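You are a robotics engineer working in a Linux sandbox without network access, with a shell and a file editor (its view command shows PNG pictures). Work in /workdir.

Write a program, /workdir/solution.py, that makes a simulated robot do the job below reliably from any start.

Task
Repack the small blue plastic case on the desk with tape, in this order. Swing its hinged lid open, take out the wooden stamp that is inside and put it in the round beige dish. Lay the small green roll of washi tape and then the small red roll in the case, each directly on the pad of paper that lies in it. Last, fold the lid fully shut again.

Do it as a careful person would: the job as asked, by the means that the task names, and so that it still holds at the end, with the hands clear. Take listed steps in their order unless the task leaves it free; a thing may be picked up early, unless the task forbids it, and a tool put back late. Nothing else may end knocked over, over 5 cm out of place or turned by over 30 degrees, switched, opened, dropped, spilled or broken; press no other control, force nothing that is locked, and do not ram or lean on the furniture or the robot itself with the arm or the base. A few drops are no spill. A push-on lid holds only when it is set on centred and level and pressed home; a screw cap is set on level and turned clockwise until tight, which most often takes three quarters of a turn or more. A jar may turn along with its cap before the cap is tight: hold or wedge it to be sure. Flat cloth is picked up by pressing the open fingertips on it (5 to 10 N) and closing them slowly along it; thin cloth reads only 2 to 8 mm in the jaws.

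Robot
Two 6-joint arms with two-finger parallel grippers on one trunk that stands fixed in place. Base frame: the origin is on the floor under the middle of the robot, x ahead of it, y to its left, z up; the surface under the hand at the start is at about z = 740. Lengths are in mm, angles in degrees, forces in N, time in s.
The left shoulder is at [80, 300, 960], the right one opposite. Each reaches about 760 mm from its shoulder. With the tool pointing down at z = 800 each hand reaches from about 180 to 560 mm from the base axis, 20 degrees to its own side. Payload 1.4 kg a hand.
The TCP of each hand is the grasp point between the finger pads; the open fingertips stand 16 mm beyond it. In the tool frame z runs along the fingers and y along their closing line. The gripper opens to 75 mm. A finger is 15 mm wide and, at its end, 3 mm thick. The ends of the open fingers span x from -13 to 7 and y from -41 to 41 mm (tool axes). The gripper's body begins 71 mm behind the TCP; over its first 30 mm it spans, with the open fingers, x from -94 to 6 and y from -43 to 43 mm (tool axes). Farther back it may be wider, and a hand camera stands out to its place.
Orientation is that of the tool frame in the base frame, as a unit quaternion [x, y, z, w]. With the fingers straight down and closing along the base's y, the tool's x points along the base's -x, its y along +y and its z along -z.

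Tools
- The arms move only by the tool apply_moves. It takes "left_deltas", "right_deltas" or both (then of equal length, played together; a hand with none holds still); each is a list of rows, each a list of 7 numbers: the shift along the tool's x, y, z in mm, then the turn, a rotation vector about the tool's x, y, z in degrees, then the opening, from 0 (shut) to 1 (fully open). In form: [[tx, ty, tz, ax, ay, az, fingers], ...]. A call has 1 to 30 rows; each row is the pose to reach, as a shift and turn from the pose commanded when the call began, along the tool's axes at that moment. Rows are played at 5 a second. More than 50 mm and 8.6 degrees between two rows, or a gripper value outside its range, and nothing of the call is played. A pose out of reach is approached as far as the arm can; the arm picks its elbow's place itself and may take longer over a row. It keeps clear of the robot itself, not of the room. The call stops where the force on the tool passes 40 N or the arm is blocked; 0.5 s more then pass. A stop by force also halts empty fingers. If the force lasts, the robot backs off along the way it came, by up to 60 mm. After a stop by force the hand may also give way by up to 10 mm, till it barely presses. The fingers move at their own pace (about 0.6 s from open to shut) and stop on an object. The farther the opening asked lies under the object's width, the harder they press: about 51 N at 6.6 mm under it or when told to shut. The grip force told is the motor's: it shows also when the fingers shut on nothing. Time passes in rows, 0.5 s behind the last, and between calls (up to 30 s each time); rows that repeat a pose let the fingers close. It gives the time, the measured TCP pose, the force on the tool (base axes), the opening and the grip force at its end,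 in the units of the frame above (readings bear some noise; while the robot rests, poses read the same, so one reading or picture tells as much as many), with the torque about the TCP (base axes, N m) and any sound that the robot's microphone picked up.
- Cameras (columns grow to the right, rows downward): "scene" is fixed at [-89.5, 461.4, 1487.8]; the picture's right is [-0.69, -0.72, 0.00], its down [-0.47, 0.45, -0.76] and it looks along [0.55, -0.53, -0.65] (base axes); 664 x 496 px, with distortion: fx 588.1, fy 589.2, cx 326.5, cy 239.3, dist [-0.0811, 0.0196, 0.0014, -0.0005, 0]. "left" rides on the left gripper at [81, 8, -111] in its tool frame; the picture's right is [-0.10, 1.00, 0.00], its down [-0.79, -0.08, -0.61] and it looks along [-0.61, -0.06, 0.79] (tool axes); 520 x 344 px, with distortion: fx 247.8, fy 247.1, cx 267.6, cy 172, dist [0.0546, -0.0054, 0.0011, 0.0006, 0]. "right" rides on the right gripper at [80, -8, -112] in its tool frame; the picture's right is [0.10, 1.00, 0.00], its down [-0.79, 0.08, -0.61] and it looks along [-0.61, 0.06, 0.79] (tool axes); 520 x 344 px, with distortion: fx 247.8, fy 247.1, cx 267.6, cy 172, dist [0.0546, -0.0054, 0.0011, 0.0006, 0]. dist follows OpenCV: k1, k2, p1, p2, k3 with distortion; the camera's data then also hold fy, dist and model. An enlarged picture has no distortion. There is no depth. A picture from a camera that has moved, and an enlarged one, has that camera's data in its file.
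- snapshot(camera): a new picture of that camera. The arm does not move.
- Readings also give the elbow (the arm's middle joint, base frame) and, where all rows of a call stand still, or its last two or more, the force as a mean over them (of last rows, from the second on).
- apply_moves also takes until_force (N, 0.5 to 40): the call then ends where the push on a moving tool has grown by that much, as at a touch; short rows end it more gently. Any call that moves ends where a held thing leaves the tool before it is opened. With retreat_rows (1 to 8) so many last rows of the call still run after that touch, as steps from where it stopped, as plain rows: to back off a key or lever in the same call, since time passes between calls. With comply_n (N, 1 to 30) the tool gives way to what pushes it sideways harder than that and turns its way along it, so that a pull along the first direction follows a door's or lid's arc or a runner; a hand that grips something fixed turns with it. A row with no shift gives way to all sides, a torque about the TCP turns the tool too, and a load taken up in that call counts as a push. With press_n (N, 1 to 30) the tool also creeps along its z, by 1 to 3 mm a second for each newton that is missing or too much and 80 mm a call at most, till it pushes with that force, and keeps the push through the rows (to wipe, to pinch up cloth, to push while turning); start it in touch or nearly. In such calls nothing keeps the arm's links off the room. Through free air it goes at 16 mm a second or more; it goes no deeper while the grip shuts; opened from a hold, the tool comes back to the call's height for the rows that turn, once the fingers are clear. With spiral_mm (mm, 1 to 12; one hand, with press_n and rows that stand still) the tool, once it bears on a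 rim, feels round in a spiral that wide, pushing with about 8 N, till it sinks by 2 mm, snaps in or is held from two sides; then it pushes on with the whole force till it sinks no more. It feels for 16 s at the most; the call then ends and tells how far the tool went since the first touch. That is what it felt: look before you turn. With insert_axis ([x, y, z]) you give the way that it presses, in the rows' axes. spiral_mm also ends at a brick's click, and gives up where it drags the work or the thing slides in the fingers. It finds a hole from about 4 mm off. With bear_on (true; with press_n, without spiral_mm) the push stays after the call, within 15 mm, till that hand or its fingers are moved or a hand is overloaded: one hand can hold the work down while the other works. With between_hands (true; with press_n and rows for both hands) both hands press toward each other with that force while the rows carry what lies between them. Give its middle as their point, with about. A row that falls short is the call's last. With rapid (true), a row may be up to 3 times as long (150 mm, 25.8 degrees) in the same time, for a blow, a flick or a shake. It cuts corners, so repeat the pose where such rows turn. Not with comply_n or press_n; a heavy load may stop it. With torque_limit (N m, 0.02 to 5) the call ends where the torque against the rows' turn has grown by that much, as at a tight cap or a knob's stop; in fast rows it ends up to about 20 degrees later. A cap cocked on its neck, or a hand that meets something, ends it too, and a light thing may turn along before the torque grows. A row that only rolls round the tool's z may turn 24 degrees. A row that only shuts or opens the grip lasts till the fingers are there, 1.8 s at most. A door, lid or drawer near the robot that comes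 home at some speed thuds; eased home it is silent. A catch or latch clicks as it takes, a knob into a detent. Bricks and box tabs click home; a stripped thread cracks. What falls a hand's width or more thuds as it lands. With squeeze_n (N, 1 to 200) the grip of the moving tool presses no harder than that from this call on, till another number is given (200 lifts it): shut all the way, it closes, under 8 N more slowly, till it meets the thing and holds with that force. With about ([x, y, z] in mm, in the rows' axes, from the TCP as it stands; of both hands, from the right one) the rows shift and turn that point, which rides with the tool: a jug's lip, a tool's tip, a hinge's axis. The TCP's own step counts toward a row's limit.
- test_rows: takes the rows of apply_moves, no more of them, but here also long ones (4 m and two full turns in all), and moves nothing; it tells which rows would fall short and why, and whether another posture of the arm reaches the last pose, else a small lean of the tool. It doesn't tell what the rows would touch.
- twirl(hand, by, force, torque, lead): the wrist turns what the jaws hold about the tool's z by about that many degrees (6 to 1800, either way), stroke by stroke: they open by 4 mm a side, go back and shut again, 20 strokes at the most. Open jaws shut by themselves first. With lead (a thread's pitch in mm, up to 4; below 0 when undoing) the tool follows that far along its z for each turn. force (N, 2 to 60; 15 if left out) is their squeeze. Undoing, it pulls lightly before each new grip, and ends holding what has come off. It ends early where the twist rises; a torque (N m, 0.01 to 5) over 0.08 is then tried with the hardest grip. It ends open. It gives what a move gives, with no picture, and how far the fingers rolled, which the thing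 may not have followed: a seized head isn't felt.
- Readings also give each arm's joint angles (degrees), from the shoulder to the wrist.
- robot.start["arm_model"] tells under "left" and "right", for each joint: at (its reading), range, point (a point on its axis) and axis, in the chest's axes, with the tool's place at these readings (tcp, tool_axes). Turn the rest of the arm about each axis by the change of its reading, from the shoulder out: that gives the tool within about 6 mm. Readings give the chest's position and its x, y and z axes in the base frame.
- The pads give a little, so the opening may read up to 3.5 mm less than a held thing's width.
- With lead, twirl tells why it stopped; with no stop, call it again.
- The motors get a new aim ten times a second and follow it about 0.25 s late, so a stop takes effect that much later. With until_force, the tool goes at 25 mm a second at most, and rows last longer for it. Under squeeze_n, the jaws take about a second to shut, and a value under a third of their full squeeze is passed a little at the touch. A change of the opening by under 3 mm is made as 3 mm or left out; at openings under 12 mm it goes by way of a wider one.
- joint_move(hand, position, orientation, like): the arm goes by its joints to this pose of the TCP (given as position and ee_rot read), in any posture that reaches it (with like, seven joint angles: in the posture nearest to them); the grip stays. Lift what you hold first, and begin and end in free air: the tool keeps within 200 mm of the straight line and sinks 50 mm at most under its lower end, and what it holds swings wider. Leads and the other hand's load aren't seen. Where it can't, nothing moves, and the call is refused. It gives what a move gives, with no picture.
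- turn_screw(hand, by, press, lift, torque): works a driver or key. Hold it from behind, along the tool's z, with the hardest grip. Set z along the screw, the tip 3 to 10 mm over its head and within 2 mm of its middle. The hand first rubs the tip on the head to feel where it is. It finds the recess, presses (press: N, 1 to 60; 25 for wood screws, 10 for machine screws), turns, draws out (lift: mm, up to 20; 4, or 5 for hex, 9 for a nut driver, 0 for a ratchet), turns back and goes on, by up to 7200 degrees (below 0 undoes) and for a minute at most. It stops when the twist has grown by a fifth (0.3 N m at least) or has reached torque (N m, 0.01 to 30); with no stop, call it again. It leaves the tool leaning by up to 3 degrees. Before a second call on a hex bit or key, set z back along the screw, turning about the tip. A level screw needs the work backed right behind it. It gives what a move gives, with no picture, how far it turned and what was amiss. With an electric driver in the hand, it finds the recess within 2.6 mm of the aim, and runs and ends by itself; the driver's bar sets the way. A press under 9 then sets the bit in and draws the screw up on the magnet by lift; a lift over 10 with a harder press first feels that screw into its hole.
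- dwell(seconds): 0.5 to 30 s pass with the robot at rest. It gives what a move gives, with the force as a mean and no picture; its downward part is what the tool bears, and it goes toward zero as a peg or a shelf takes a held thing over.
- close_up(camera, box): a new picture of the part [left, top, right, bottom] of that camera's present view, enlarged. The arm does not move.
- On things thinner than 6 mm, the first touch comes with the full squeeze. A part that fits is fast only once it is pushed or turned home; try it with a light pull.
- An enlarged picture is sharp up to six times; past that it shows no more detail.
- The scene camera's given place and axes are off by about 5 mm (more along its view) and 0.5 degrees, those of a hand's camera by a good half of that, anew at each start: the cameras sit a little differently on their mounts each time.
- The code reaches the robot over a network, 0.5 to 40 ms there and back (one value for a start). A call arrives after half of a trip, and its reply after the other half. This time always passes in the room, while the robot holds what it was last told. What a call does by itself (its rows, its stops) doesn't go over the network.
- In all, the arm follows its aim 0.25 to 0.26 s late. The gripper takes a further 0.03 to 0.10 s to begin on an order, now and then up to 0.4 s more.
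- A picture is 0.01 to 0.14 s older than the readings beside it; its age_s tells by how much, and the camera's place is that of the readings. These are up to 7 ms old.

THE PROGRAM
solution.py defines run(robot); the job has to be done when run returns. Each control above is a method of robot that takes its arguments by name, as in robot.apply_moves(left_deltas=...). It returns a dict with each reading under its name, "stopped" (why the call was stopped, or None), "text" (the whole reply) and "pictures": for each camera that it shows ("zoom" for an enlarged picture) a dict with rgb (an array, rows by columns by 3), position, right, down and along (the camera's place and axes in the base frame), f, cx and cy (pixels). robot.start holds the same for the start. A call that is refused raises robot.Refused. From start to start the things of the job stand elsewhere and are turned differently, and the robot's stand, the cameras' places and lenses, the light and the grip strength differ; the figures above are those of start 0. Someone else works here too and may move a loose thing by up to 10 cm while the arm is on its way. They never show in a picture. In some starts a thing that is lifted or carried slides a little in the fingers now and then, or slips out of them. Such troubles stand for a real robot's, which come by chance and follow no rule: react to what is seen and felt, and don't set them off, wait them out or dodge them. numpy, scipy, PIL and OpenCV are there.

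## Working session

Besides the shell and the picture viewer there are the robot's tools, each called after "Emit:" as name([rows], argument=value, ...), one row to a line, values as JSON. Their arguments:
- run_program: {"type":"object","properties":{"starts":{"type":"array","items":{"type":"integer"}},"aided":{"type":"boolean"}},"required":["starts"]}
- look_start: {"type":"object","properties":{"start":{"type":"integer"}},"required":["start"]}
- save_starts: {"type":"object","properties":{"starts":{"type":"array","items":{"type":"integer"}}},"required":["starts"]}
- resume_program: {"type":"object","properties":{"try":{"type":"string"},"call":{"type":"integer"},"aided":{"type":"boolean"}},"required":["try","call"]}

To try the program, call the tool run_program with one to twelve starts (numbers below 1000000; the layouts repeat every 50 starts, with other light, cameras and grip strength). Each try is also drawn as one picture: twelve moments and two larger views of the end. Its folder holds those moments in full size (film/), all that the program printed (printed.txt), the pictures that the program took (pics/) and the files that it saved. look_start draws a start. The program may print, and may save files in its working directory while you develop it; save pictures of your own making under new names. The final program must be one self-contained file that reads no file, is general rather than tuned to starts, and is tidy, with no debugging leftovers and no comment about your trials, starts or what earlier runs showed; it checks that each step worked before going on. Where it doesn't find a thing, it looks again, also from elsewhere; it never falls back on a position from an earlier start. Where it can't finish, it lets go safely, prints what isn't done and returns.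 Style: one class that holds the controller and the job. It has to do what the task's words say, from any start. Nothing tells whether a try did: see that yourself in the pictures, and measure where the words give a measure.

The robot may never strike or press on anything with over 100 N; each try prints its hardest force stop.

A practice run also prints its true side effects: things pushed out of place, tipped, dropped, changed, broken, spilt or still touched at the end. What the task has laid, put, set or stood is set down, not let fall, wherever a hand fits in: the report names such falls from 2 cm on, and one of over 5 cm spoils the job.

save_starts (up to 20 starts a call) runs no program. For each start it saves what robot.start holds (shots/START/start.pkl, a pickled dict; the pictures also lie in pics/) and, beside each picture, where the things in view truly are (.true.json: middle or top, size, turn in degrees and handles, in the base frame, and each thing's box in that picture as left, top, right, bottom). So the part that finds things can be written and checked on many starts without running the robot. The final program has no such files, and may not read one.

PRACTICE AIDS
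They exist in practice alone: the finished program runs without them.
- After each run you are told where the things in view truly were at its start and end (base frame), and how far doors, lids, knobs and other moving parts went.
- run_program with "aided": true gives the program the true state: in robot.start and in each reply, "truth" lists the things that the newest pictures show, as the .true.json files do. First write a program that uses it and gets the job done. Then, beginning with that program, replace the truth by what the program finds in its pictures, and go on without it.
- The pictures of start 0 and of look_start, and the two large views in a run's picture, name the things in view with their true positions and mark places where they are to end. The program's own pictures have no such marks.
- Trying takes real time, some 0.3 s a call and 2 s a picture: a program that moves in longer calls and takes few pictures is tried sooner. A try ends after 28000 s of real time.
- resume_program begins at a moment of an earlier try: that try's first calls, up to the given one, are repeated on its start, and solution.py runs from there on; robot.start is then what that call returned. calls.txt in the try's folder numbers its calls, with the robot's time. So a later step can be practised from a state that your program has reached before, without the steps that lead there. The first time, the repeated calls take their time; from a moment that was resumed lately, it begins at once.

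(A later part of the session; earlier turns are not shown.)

Emit:
run_program(starts=[30,31,32,33,34,35,36,37,38,39])

```text
start 30: the program ran to its end; ended at 337 s after 173 calls; force stops 0; side effects: none; picture: runs/052_start30/film.png
truly, at the start (base frame, mm): autumn leaves project case lid middle [459.0, 70.0, 798.0], turned to -0.0 degrees (shut 0.0, open 170.0); rubber stamp middle [460.0, 70.0, 771.0], turned -180.0 degrees; sorting dish middle [486.0, 293.0, 758.0], turned 167.0 degrees; washi tape middle [347.0, -57.0, 747.0], turned 153.0 degrees; paper pad middle [460.0, 70.0, 750.0], turned -90.0 degrees; washi tape middle [562.0, -211.0, 747.0], turned 57.0 degrees; class card middle [400.0, -330.0, 741.0], turned -180.0 degrees; sequin packet middle [536.0, 485.0, 875.0], turned 179.0 degrees; sequin packet middle [532.0, 487.0, 846.0], turned 180.0 degrees; sequin packet middle [536.0, 486.0, 817.0], turned 178.0 degrees; basket middle [535.0, 490.0, 802.0], turned -90.0 degrees; sequin packet middle [531.0, 493.0, 788.0], turned -179.0 degrees; stapler arm middle [635.0, 339.0, 781.0], turned to -0.0 degrees (shut 0.0, open 9.0); coloured pencil middle [648.0, 214.0, 910.0], turned -176.0 degrees; sequin packet middle [532.0, 489.0, 759.0], turned -178.0 degrees; project case middle [460.0, 70.0, 768.0], turned -90.0 degrees
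truly, at the end (base frame, mm): autumn leaves project case lid middle [455.0, 71.0, 798.0], turned to -0.0 degrees (shut 0.0, open 170.0); rubber stamp middle [485.0, 292.0, 760.0], turned 178.0 degrees; sorting dish middle [487.0, 293.0, 758.0], turned 167.0 degrees; washi tape middle [443.0, 94.0, 763.0], turned 142.0 degrees; paper pad middle [466.0, 70.0, 750.0], turned -92.0 degrees; washi tape middle [478.0, 49.0, 763.0], turned 53.0 degrees; sequin packet middle [536.0, 485.0, 875.0], turned 179.0 degrees; sequin packet middle [532.0, 487.0, 846.0], turned 180.0 degrees; sequin packet middle [536.0, 486.0, 817.0], turned 178.0 degrees; class card middle [400.0, -330.0, 741.0], turned -180.0 degrees; basket middle [535.0, 490.0, 802.0], turned -90.0 degrees; sequin packet middle [531.0, 493.0, 788.0], turned -179.0 degrees; sequin packet middle [532.0, 489.0, 759.0], turned -178.0 degrees; stapler arm middle [635.0, 339.0, 781.0], turned to -0.0 degrees (shut 0.0, open 9.0); coloured pencil middle [648.0, 214.0, 910.0], turned -176.0 degrees; gel pen middle [655.0, -109.0, 979.0], turned -31.0 degrees
truly, parts that move: autumn leaves project case lid turns from 0 (shut) to 170 (open) degrees: -0 at the start, -0 to 105.9 on the way, -0 at the end; stapler arm turns from 0 (shut) to 9 (open) degrees: -0 at the start, -0 to -0 on the way, -0 at the end
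Trying to lay the green roll in the case: the green roll is no longer where it was
The case is repacked and shut.

start 31: the program ran to its end; ended at 324 s after 165 calls; force stops 0; side effects: none; picture: runs/052_start31/film.png
truly, at the start (base frame, mm): autumn leaves project case lid middle [459.0, -30.0, 798.0], turned to -0.0 degrees (shut 0.0, open 170.0); rubber stamp middle [460.0, -30.0, 771.0], turned -180.0 degrees; sorting dish middle [518.0, 143.0, 758.0], turned -87.0 degrees; washi tape middle [410.0, -187.0, 747.0], turned -107.0 degrees; paper pad middle [460.0, -30.0, 750.0], turned -90.0 degrees; washi tape middle [486.0, -247.0, 747.0], turned -21.0 degrees; sequin packet middle [536.0, 385.0, 875.0], turned 179.0 degrees; sequin packet middle [532.0, 387.0, 846.0], turned 180.0 degrees; sequin packet middle [536.0, 386.0, 817.0], turned 178.0 degrees; sequin packet middle [531.0, 393.0, 788.0], turned -179.0 degrees; basket middle [535.0, 390.0, 802.0], turned -90.0 degrees; class card middle [400.0, -430.0, 741.0], turned -180.0 degrees; sequin packet middle [532.0, 389.0, 759.0], turned -178.0 degrees; stapler arm middle [635.0, 239.0, 781.0], turned to -0.0 degrees (shut 0.0, open 9.0); stapler middle [635.0, 240.0, 756.0], turned -100.0 degrees; gel pen middle [655.0, -209.0, 979.0], turned -31.0 degrees
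truly, at the end (base frame, mm): autumn leaves project case lid middle [452.0, -31.0, 798.0], turned to -0.0 degrees (shut 0.0, open 170.0); rubber stamp middle [518.0, 142.0, 760.0], turned 161.0 degrees; sorting dish middle [519.0, 143.0, 758.0], turned -88.0 degrees; washi tape middle [436.0, -8.0, 763.0], turned -114.0 degrees; paper pad middle [464.0, -29.0, 750.0], turned -88.0 degrees; washi tape middle [475.0, -51.0, 763.0], turned -33.0 degrees; sequin packet middle [536.0, 385.0, 875.0], turned 179.0 degrees; sequin packet middle [532.0, 387.0, 846.0], turned 180.0 degrees; class card middle [400.0, -430.0, 741.0], turned -180.0 degrees; sequin packet middle [536.0, 386.0, 817.0], turned 178.0 degrees; basket middle [535.0, 390.0, 802.0], turned -90.0 degrees; gel pen middle [655.0, -209.0, 979.0], turned -31.0 degrees; coloured pencil middle [648.0, 114.0, 910.0], turned -176.0 degrees; stapler arm middle [635.0, 239.0, 781.0], turned to -0.0 degrees (shut 0.0, open 9.0); gel pen middle [670.0, -318.0, 1006.0], turned 180.0 degrees; gel pen middle [667.0, -240.0, 1006.0], turned -177.0 degrees
truly, parts that move: autumn leaves project case lid turns from 0 (shut) to 170 (open) degrees: -0 at the start, -0 to 106.9 on the way, -0 at the end; stapler arm turns from 0 (shut) to 9 (open) degrees: -0 at the start, -0 to -0 on the way, -0 at the end
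The case is repacked and shut.

start 32: the program ran to its end; ended at 377 s after 195 calls; force stops 0; side effects: none; picture: runs/052_start32/film.png
truly, at the start (base frame, mm): autumn leaves project case lid middle [459.0, 70.0, 798.0], turned to -0.0 degrees (shut 0.0, open 170.0); rubber stamp middle [460.0, 70.0, 771.0], turned -180.0 degrees; sorting dish middle [386.0, 374.0, 758.0], turned -3.0 degrees; washi tape middle [381.0, -151.0, 747.0], turned -48.0 degrees; paper pad middle [460.0, 70.0, 750.0], turned -90.0 degrees; washi tape middle [481.0, -243.0, 747.0], turned 5.0 degrees; class card middle [400.0, -330.0, 741.0], turned -180.0 degrees; sequin packet middle [536.0, 485.0, 875.0], turned 179.0 degrees; sequin packet middle [532.0, 487.0, 846.0], turned 180.0 degrees; sequin packet middle [536.0, 486.0, 817.0], turned 178.0 degrees; basket middle [535.0, 490.0, 802.0], turned -90.0 degrees; sequin packet middle [531.0, 493.0, 788.0], turned -179.0 degrees; stapler arm middle [635.0, 339.0, 781.0], turned to -0.0 degrees (shut 0.0, open 9.0); sequin packet middle [532.0, 489.0, 759.0], turned -178.0 degrees; coloured pencil middle [648.0, 214.0, 910.0], turned -176.0 degrees; project case middle [460.0, 70.0, 768.0], turned -90.0 degrees
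truly, at the end (base frame, mm): autumn leaves project case lid middle [451.0, 75.0, 798.0], turned to -0.0 degrees (shut 0.0, open 170.0); rubber stamp middle [389.0, 374.0, 760.0], turned -168.0 degrees; sorting dish middle [388.0, 374.0, 758.0], turned -3.0 degrees; washi tape middle [435.0, 95.0, 763.0], turned -51.0 degrees; paper pad middle [463.0, 76.0, 750.0], turned -88.0 degrees; washi tape middle [475.0, 53.0, 763.0], turned -16.0 degrees; sequin packet middle [536.0, 485.0, 875.0], turned 179.0 degrees; class card middle [400.0, -330.0, 741.0], turned -180.0 degrees; sequin packet middle [532.0, 487.0, 846.0], turned 180.0 degrees; basket middle [535.0, 490.0, 802.0], turned -90.0 degrees; gel pen middle [655.0, -109.0, 979.0], turned -31.0 degrees; gel pen middle [670.0, -218.0, 1006.0], turned 180.0 degrees; gel pen middle [667.0, -140.0, 1006.0], turned -177.0 degrees; gel pen middle [670.0, -250.0, 1006.0], turned 180.0 degrees; gel pen middle [666.0, -286.0, 1006.0], turned -177.0 degrees; coloured pencil middle [648.0, 214.0, 910.0], turned -176.0 degrees
truly, parts that move: autumn leaves project case lid turns from 0 (shut) to 170 (open) degrees: -0 at the start, -0 to 106.5 on the way, -0 at the end; stapler arm turns from 0 (shut) to 9 (open) degrees: -0 at the start, -0 to -0 on the way, -0 at the end
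The case is repacked and shut.

start 33: the program ran to its end; ended at 329 s after 170 calls; force stops 0; side effects: none; picture: runs/052_start33/film.png
truly, at the start (base frame, mm): autumn leaves project case lid middle [509.0, 70.0, 798.0], turned to -0.0 degrees (shut 0.0, open 170.0); rubber stamp middle [510.0, 70.0, 771.0], turned -180.0 degrees; sorting dish middle [455.0, 302.0, 758.0], turned -19.0 degrees; washi tape middle [473.0, -218.0, 747.0], turned -145.0 degrees; paper pad middle [510.0, 70.0, 750.0], turned -90.0 degrees; washi tape middle [612.0, -305.0, 747.0], turned -162.0 degrees; class card middle [450.0, -330.0, 741.0], turned -180.0 degrees; sequin packet middle [586.0, 485.0, 875.0], turned 179.0 degrees; sequin packet middle [582.0, 487.0, 846.0], turned 180.0 degrees; sequin packet middle [586.0, 486.0, 817.0], turned 178.0 degrees; project case middle [510.0, 70.0, 768.0], turned -90.0 degrees; basket middle [585.0, 490.0, 802.0], turned -90.0 degrees; sequin packet middle [581.0, 493.0, 788.0], turned -179.0 degrees; sequin packet middle [582.0, 489.0, 759.0], turned -178.0 degrees; stapler arm middle [685.0, 339.0, 781.0], turned to -0.0 degrees (shut 0.0, open 9.0); coloured pencil middle [698.0, 214.0, 910.0], turned -176.0 degrees
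truly, at the end (base frame, mm): autumn leaves project case lid middle [478.0, 74.0, 798.0], turned to -0.0 degrees (shut 0.0, open 170.0); rubber stamp middle [453.0, 301.0, 760.0], turned -180.0 degrees; sorting dish middle [457.0, 302.0, 758.0], turned -20.0 degrees; washi tape middle [466.0, 95.0, 763.0], turned -138.0 degrees; paper pad middle [490.0, 73.0, 750.0], turned -91.0 degrees; washi tape middle [504.0, 51.0, 763.0], turned -173.0 degrees; sequin packet middle [586.0, 485.0, 875.0], turned 179.0 degrees; sequin packet middle [582.0, 487.0, 846.0], turned 180.0 degrees; class card middle [450.0, -330.0, 741.0], turned -180.0 degrees; basket middle [585.0, 490.0, 802.0], turned -90.0 degrees; stapler arm middle [685.0, 339.0, 781.0], turned to -0.0 degrees (shut 0.0, open 9.0); coloured pencil middle [698.0, 214.0, 910.0], turned -176.0 degrees; gel pen middle [705.0, -109.0, 979.0], turned -31.0 degrees; coloured pencil middle [696.0, 198.0, 910.0], turned -117.0 degrees; gel pen middle [717.0, -140.0, 1006.0], turned -177.0 degrees; gel pen middle [720.0, -218.0, 1006.0], turned 180.0 degrees
truly, parts that move: autumn leaves project case lid turns from 0 (shut) to 170 (open) degrees: -0 at the start, -0 to 106.7 on the way, -0 at the end; stapler arm turns from 0 (shut) to 9 (open) degrees: -0 at the start, -0 to -0 on the way, -0 at the end
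The case is repacked and shut.

start 34: the program ran to its end; ended at 367 s after 210 calls; force stops 0; side effects: project case was pushed out of place; paper pad was pushed out of place; project case is still touched; washi tape is still touched; picture: runs/052_start34/film.png
truly, at the start (base frame, mm): autumn leaves project case lid middle [459.0, 70.0, 798.0], turned to -0.0 degrees (shut 0.0, open 170.0); rubber stamp middle [460.0, 70.0, 771.0], turned -180.0 degrees; sorting dish middle [530.0, 252.0, 758.0], turned -7.0 degrees; washi tape middle [409.0, -168.0, 747.0], turned -101.0 degrees; paper pad middle [460.0, 70.0, 750.0], turned -90.0 degrees; washi tape middle [525.0, -77.0, 747.0], turned -164.0 degrees; class card middle [400.0, -330.0, 741.0], turned -180.0 degrees; sequin packet middle [536.0, 485.0, 875.0], turned 179.0 degrees; sequin packet middle [532.0, 487.0, 846.0], turned 180.0 degrees; sequin packet middle [536.0, 486.0, 817.0], turned 178.0 degrees; basket middle [535.0, 490.0, 802.0], turned -90.0 degrees; sequin packet middle [531.0, 493.0, 788.0], turned -179.0 degrees; coloured pencil middle [648.0, 214.0, 910.0], turned -176.0 degrees; stapler arm middle [635.0, 339.0, 781.0], turned to -0.0 degrees (shut 0.0, open 9.0); sequin packet middle [532.0, 489.0, 759.0], turned -178.0 degrees; project case middle [460.0, 70.0, 768.0], turned -90.0 degrees
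truly, at the end (base frame, mm): autumn leaves project case lid middle [449.0, 146.0, 828.0], turned to 170.0 degrees (shut 0.0, open 170.0); rubber stamp middle [528.0, 253.0, 760.0], turned 171.0 degrees; sorting dish middle [531.0, 252.0, 758.0], turned -7.0 degrees; washi tape middle [368.0, 227.0, 821.0], turned -127.0 degrees; paper pad middle [327.0, 224.0, 824.0], turned -122.0 degrees; washi tape middle [301.0, 116.0, 823.0], turned 118.0 degrees; project case middle [324.0, 227.0, 845.0], turned -122.0 degrees; sequin packet middle [536.0, 485.0, 875.0], turned 179.0 degrees; sequin packet middle [532.0, 487.0, 846.0], turned 180.0 degrees; sequin packet middle [536.0, 486.0, 817.0], turned 178.0 degrees; basket middle [535.0, 490.0, 802.0], turned -90.0 degrees; sequin packet middle [531.0, 493.0, 788.0], turned -179.0 degrees; sequin packet middle [532.0, 489.0, 759.0], turned -178.0 degrees; stapler arm middle [635.0, 339.0, 781.0], turned to -0.0 degrees (shut 0.0, open 9.0); stapler middle [635.0, 340.0, 756.0], turned -100.0 degrees; coloured pencil middle [662.0, 207.0, 908.0], turned -177.0 degrees
truly, parts that move: autumn leaves project case lid turns from 0 (shut) to 170 (open) degrees: -0 at the start, -0 to 170 on the way, 170 at the end; stapler arm turns from 0 (shut) to 9 (open) degrees: -0 at the start, -0 to -0 on the way, -0 at the end
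Trying to lay the red roll in the case: the red roll is no longer where it was
Trying to lay the red roll in the case: the red roll is no longer where it was
Trying to lay the red roll in the case: something holds the arm back
Trying to lay the red roll in the case: the case is not to be seen
Trying to lay the red roll in the case: there is no room to reach in
Trying to lay the red roll in the case: there is no room to reach in
Trying to lay the red roll in the case: there is no room to reach in
Trying to lay the red roll in the case: there is no room to reach in
Trying to clear the hands: a pose was out of reach
Trying to clear the hands: a pose was out of reach
Trying to clear the hands: a pose was out of reach
Trying to clear the hands: a pose was out of reach
Trying to clear the hands: a pose was out of reach
Trying to clear the hands: a pose was out of reach
Trying to clear the hands: a pose was out of reach
Trying to clear the hands: a pose was out of reach
Not done: lay the red roll in the case; shut the lid; clear the hands

start 35: the program ran to its end; ended at 346 s after 176 calls; force stops 0; side effects: none; picture: runs/052_start35/film.png
truly, at the start (base frame, mm): autumn leaves project case lid middle [459.0, 20.0, 798.0], turned to -0.0 degrees (shut 0.0, open 170.0); rubber stamp middle [460.0, 20.0, 771.0], turned -180.0 degrees; sorting dish middle [378.0, 272.0, 758.0], turned 94.0 degrees; washi tape middle [405.0, -188.0, 747.0], turned 136.0 degrees; paper pad middle [460.0, 20.0, 750.0], turned -90.0 degrees; washi tape middle [520.0, -279.0, 747.0], turned -164.0 degrees; class card middle [400.0, -380.0, 741.0], turned -180.0 degrees; sequin packet middle [536.0, 435.0, 875.0], turned 179.0 degrees; sequin packet middle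 [532.0, 437.0, 846.0], turned 180.0 degrees; sequin packet middle [536.0, 436.0, 817.0], turned 178.0 degrees; basket middle [535.0, 440.0, 802.0], turned -90.0 degrees; sequin packet middle [531.0, 443.0, 788.0], turned -179.0 degrees; sequin packet middle [532.0, 439.0, 759.0], turned -178.0 degrees; stapler arm middle [635.0, 289.0, 781.0], turned to -0.0 degrees (shut 0.0, open 9.0); stapler middle [635.0, 290.0, 756.0], turned -100.0 degrees; coloured pencil middle [648.0, 164.0, 910.0], turned -176.0 degrees
truly, at the end (base frame, mm): autumn leaves project case lid middle [453.0, 22.0, 798.0], turned to -0.0 degrees (shut 0.0, open 170.0); rubber stamp middle [381.0, 273.0, 760.0], turned 171.0 degrees; sorting dish middle [380.0, 272.0, 758.0], turned 93.0 degrees; washi tape middle [436.0, 43.0, 763.0], turned 135.0 degrees; paper pad middle [465.0, 23.0, 750.0], turned -88.0 degrees; washi tape middle [479.0, 0.0, 763.0], turned -172.0 degrees; sequin packet middle [536.0, 435.0, 875.0], turned 179.0 degrees; class card middle [400.0, -380.0, 741.0], turned -180.0 degrees; basket middle [535.0, 440.0, 802.0], turned -90.0 degrees; gel pen middle [655.0, -159.0, 979.0], turned -31.0 degrees; gel pen middle [670.0, -268.0, 1006.0], turned 180.0 degrees; gel pen middle [667.0, -190.0, 1006.0], turned -177.0 degrees; coloured pencil middle [648.0, 164.0, 910.0], turned -176.0 degrees; stapler arm middle [635.0, 289.0, 781.0], turned to -0.0 degrees (shut 0.0, open 9.0); gel pen middle [670.0, -300.0, 1006.0], turned 180.0 degrees; coloured pencil middle [646.0, 148.0, 910.0], turned -117.0 degrees
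truly, parts that move: autumn leaves project case lid turns from 0 (shut) to 170 (open) degrees: -0 at the start, -0 to 105.6 on the way, -0 at the end; stapler arm turns from 0 (shut) to 9 (open) degrees: -0 at the start, -0 to -0 on the way, -0 at the end
Trying to put the stamp in the dish: stopped in row 5 (left hand): the held thing left the tool; the commanded pose is now the measured one
The case is repacked and shut.

start 36: the program ran to its end; ended at 329 s after 166 calls; force stops 0; side effects: none; picture: runs/052_start36/film.png
truly, at the start (base frame, mm): autumn leaves project case lid middle [509.0, 70.0, 798.0], turned to -0.0 degrees (shut 0.0, open 170.0); rubber stamp middle [510.0, 70.0, 771.0], turned -180.0 degrees; sorting dish middle [523.0, 255.0, 758.0], turned -146.0 degrees; washi tape middle [548.0, -255.0, 747.0], turned 104.0 degrees; paper pad middle [510.0, 70.0, 750.0], turned -90.0 degrees; washi tape middle [548.0, -168.0, 747.0], turned 83.0 degrees; class card middle [450.0, -330.0, 741.0], turned -180.0 degrees; sequin packet middle [586.0, 485.0, 875.0], turned 179.0 degrees; sequin packet middle [582.0, 487.0, 846.0], turned 180.0 degrees; sequin packet middle [586.0, 486.0, 817.0], turned 178.0 degrees; basket middle [585.0, 490.0, 802.0], turned -90.0 degrees; sequin packet middle [581.0, 493.0, 788.0], turned -179.0 degrees; project case middle [510.0, 70.0, 768.0], turned -90.0 degrees; sequin packet middle [582.0, 489.0, 759.0], turned -178.0 degrees; stapler arm middle [685.0, 339.0, 781.0], turned to -0.0 degrees (shut 0.0, open 9.0); coloured pencil middle [698.0, 214.0, 910.0], turned -176.0 degrees
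truly, at the end (base frame, mm): autumn leaves project case lid middle [480.0, 71.0, 798.0], turned to -0.0 degrees (shut 0.0, open 170.0); rubber stamp middle [525.0, 256.0, 760.0], turned 172.0 degrees; sorting dish middle [525.0, 255.0, 758.0], turned -146.0 degrees; washi tape middle [462.0, 93.0, 763.0], turned 128.0 degrees; paper pad middle [491.0, 70.0, 750.0], turned -92.0 degrees; washi tape middle [503.0, 47.0, 763.0], turned 59.0 degrees; sequin packet middle [586.0, 485.0, 875.0], turned 179.0 degrees; class card middle [450.0, -330.0, 741.0], turned -180.0 degrees; sequin packet middle [582.0, 487.0, 846.0], turned 180.0 degrees; sequin packet middle [586.0, 486.0, 817.0], turned 178.0 degrees; basket middle [585.0, 490.0, 802.0], turned -90.0 degrees; sequin packet middle [581.0, 493.0, 788.0], turned -179.0 degrees; sequin packet middle [582.0, 489.0, 759.0], turned -178.0 degrees; gel pen middle [705.0, -109.0, 979.0], turned -31.0 degrees; coloured pencil middle [698.0, 214.0, 910.0], turned -176.0 degrees; gel pen middle [720.0, -218.0, 1006.0], turned 180.0 degrees
truly, parts that move: autumn leaves project case lid turns from 0 (shut) to 170 (open) degrees: -0 at the start, -0 to 107.1 on the way, -0 at the end; stapler arm turns from 0 (shut) to 9 (open) degrees: -0 at the start, -0 to -0 on the way, -0 at the end
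The case is repacked and shut.

start 37: the program ran to its end; ended at 324 s after 161 calls; force stops 0; side effects: none; picture: runs/052_start37/film.png
truly, at the start (base frame, mm): autumn leaves project case lid middle [409.0, 70.0, 798.0], turned to -0.0 degrees (shut 0.0, open 170.0); rubber stamp middle [410.0, 70.0, 771.0], turned -180.0 degrees; sorting dish middle [462.0, 230.0, 758.0], turned -99.0 degrees; washi tape middle [305.0, -164.0, 747.0], turned 56.0 degrees; paper pad middle [410.0, 70.0, 750.0], turned -90.0 degrees; washi tape middle [507.0, -234.0, 747.0], turned 61.0 degrees; class card middle [350.0, -330.0, 741.0], turned -180.0 degrees; sequin packet middle [486.0, 485.0, 875.0], turned 179.0 degrees; sequin packet middle [482.0, 487.0, 846.0], turned 180.0 degrees; sequin packet middle [486.0, 486.0, 817.0], turned 178.0 degrees; stapler arm middle [585.0, 339.0, 781.0], turned to -0.0 degrees (shut 0.0, open 9.0); coloured pencil middle [598.0, 214.0, 910.0], turned -176.0 degrees; coloured pencil middle [596.0, 198.0, 910.0], turned -117.0 degrees; basket middle [485.0, 490.0, 802.0], turned -90.0 degrees; stapler middle [585.0, 340.0, 756.0], turned -100.0 degrees; coloured pencil middle [612.0, 220.0, 910.0], turned 124.0 degrees
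truly, at the end (base frame, mm): autumn leaves project case lid middle [406.0, 73.0, 798.0], turned to -0.0 degrees (shut 0.0, open 170.0); rubber stamp middle [462.0, 231.0, 760.0], turned 153.0 degrees; sorting dish middle [463.0, 230.0, 758.0], turned -100.0 degrees; washi tape middle [392.0, 94.0, 763.0], turned 8.0 degrees; paper pad middle [417.0, 74.0, 750.0], turned -87.0 degrees; washi tape middle [433.0, 50.0, 763.0], turned 45.0 degrees; sequin packet middle [486.0, 485.0, 875.0], turned 179.0 degrees; sequin packet middle [482.0, 487.0, 846.0], turned 180.0 degrees; class card middle [350.0, -330.0, 741.0], turned -180.0 degrees; sequin packet middle [486.0, 486.0, 817.0], turned 178.0 degrees; basket middle [485.0, 490.0, 802.0], turned -90.0 degrees; sequin packet middle [481.0, 493.0, 788.0], turned -179.0 degrees; gel pen middle [605.0, -109.0, 979.0], turned -31.0 degrees; sequin packet middle [482.0, 489.0, 759.0], turned -178.0 degrees; gel pen middle [620.0, -218.0, 1006.0], turned 180.0 degrees; gel pen middle [617.0, -140.0, 1006.0], turned -177.0 degrees
truly, parts that move: autumn leaves project case lid turns from 0 (shut) to 170 (open) degrees: -0 at the start, -0 to 106.3 on the way, -0 at the end; stapler arm turns from 0 (shut) to 9 (open) degrees: -0 at the start, -0 to -0 on the way, -0 at the end
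The case is repacked and shut.

start 38: the program ran to its end; ended at 490 s after 359 calls; force stops 0; side effects: rubber stamp tipped; picture: runs/052_start38/film.png
truly, at the start (base frame, mm): autumn leaves project case lid middle [509.0, -30.0, 798.0], turned to -0.0 degrees (shut 0.0, open 170.0); rubber stamp middle [510.0, -30.0, 771.0], turned -180.0 degrees; sorting dish middle [436.0, 157.0, 758.0], turned 98.0 degrees; washi tape middle [482.0, -201.0, 747.0], turned -166.0 degrees; paper pad middle [510.0, -30.0, 750.0], turned -90.0 degrees; washi tape middle [568.0, -251.0, 747.0], turned -69.0 degrees; class card middle [450.0, -430.0, 741.0], turned -180.0 degrees; sequin packet middle [586.0, 385.0, 875.0], turned 179.0 degrees; sequin packet middle [582.0, 387.0, 846.0], turned 180.0 degrees; sequin packet middle [586.0, 386.0, 817.0], turned 178.0 degrees; sequin packet middle [581.0, 393.0, 788.0], turned -179.0 degrees; basket middle [585.0, 390.0, 802.0], turned -90.0 degrees; sequin packet middle [582.0, 389.0, 759.0], turned -178.0 degrees; stapler arm middle [685.0, 239.0, 781.0], turned to -0.0 degrees (shut 0.0, open 9.0); project case middle [510.0, -30.0, 768.0], turned -90.0 degrees; stapler middle [685.0, 240.0, 756.0], turned -100.0 degrees
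truly, at the end (base frame, mm): autumn leaves project case lid middle [581.0, -48.0, 870.0], turned to 91.2 degrees (shut 0.0, open 170.0); rubber stamp middle [440.0, 158.0, 760.0], turned 159.0 degrees; sorting dish middle [437.0, 160.0, 758.0], turned 100.0 degrees; washi tape middle [482.0, -201.0, 747.0], turned -166.0 degrees; paper pad middle [516.0, -44.0, 750.0], turned -94.0 degrees; washi tape middle [568.0, -251.0, 747.0], turned -69.0 degrees; sequin packet middle [586.0, 385.0, 875.0], turned 179.0 degrees; sequin packet middle [582.0, 387.0, 846.0], turned 180.0 degrees; class card middle [450.0, -430.0, 741.0], turned -180.0 degrees; sequin packet middle [586.0, 386.0, 817.0], turned 178.0 degrees; basket middle [585.0, 390.0, 802.0], turned -90.0 degrees; sequin packet middle [581.0, 393.0, 788.0], turned -179.0 degrees; sequin packet middle [582.0, 389.0, 759.0], turned -178.0 degrees; coloured pencil middle [698.0, 114.0, 910.0], turned -176.0 degrees; stapler arm middle [685.0, 239.0, 781.0], turned to -0.0 degrees (shut 0.0, open 9.0); coloured pencil middle [696.0, 98.0, 910.0], turned -117.0 degrees
truly, parts that move: autumn leaves project case lid turns from 0 (shut) to 170 (open) degrees: -0 at the start, -0 to 105 on the way, 91.2 at the end; stapler arm turns from 0 (shut) to 9 (open) degrees: -0 at the start, -0 to -0 on the way, -0 at the end
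Trying to put the stamp in the dish: stopped in row 15 (left hand): the held thing left the tool; the commanded pose is now the measured one
Trying to put the stamp in the dish: the stamp does not lie in its place
Trying to put the stamp in the dish: the stamp is not to be seen
Trying to put the stamp in the dish: the stamp is not to be seen
Trying to put the stamp in the dish: the stamp is not to be seen
Trying to put the stamp in the dish: the stamp is no longer where it was
Trying to put the stamp in the dish: the stamp is no longer where it was
Trying to put the stamp in the dish: the stamp is no longer where it was
Not done: put the stamp in the dish; lay the green roll in the case; lay the red roll in the case; shut the lid

start 39: the program ran to its end; ended at 330 s after 165 calls; force stops 0; side effects: none; picture: runs/052_start39/film.png
truly, at the start (base frame, mm): autumn leaves project case lid middle [459.0, 70.0, 798.0], turned to -0.0 degrees (shut 0.0, open 170.0); rubber stamp middle [460.0, 70.0, 771.0], turned -180.0 degrees; sorting dish middle [464.0, 250.0, 758.0], turned -167.0 degrees; washi tape middle [355.0, -69.0, 747.0], turned -106.0 degrees; paper pad middle [460.0, 70.0, 750.0], turned -90.0 degrees; washi tape middle [511.0, -270.0, 747.0], turned -118.0 degrees; class card middle [400.0, -330.0, 741.0], turned -180.0 degrees; sequin packet middle [536.0, 485.0, 875.0], turned 179.0 degrees; sequin packet middle [532.0, 487.0, 846.0], turned 180.0 degrees; sequin packet middle [536.0, 486.0, 817.0], turned 178.0 degrees; basket middle [535.0, 490.0, 802.0], turned -90.0 degrees; sequin packet middle [531.0, 493.0, 788.0], turned -179.0 degrees; stapler arm middle [635.0, 339.0, 781.0], turned to -0.0 degrees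 (shut 0.0, open 9.0); sequin packet middle [532.0, 489.0, 759.0], turned -178.0 degrees; project case middle [460.0, 70.0, 768.0], turned -90.0 degrees; stapler middle [635.0, 340.0, 756.0], turned -100.0 degrees
truly, at the end (base frame, mm): autumn leaves project case lid middle [452.0, 74.0, 798.0], turned to -0.0 degrees (shut 0.0, open 170.0); rubber stamp middle [464.0, 253.0, 760.0], turned 172.0 degrees; sorting dish middle [465.0, 250.0, 758.0], turned -167.0 degrees; washi tape middle [435.0, 93.0, 763.0], turned -132.0 degrees; paper pad middle [463.0, 74.0, 750.0], turned -90.0 degrees; washi tape middle [475.0, 52.0, 763.0], turned -124.0 degrees; sequin packet middle [536.0, 485.0, 875.0], turned 179.0 degrees; class card middle [400.0, -330.0, 741.0], turned -180.0 degrees; sequin packet middle [532.0, 487.0, 846.0], turned 180.0 degrees; sequin packet middle [536.0, 486.0, 817.0], turned 178.0 degrees; basket middle [535.0, 490.0, 802.0], turned -90.0 degrees; sequin packet middle [531.0, 493.0, 788.0], turned -179.0 degrees; sequin packet middle [532.0, 489.0, 759.0], turned -178.0 degrees; gel pen middle [655.0, -109.0, 979.0], turned -31.0 degrees; stapler arm middle [635.0, 339.0, 781.0], turned to -0.0 degrees (shut 0.0, open 9.0); gel pen middle [670.0, -218.0, 1006.0], turned 180.0 degrees
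truly, parts that move: autumn leaves project case lid turns from 0 (shut) to 170 (open) degrees: -0 at the start, -0 to 106.6 on the way, -0 at the end; stapler arm turns from 0 (shut) to 9 (open) degrees: -0 at the start, -0 to -0 on the way, -0 at the end
The case is repacked and shut.
```

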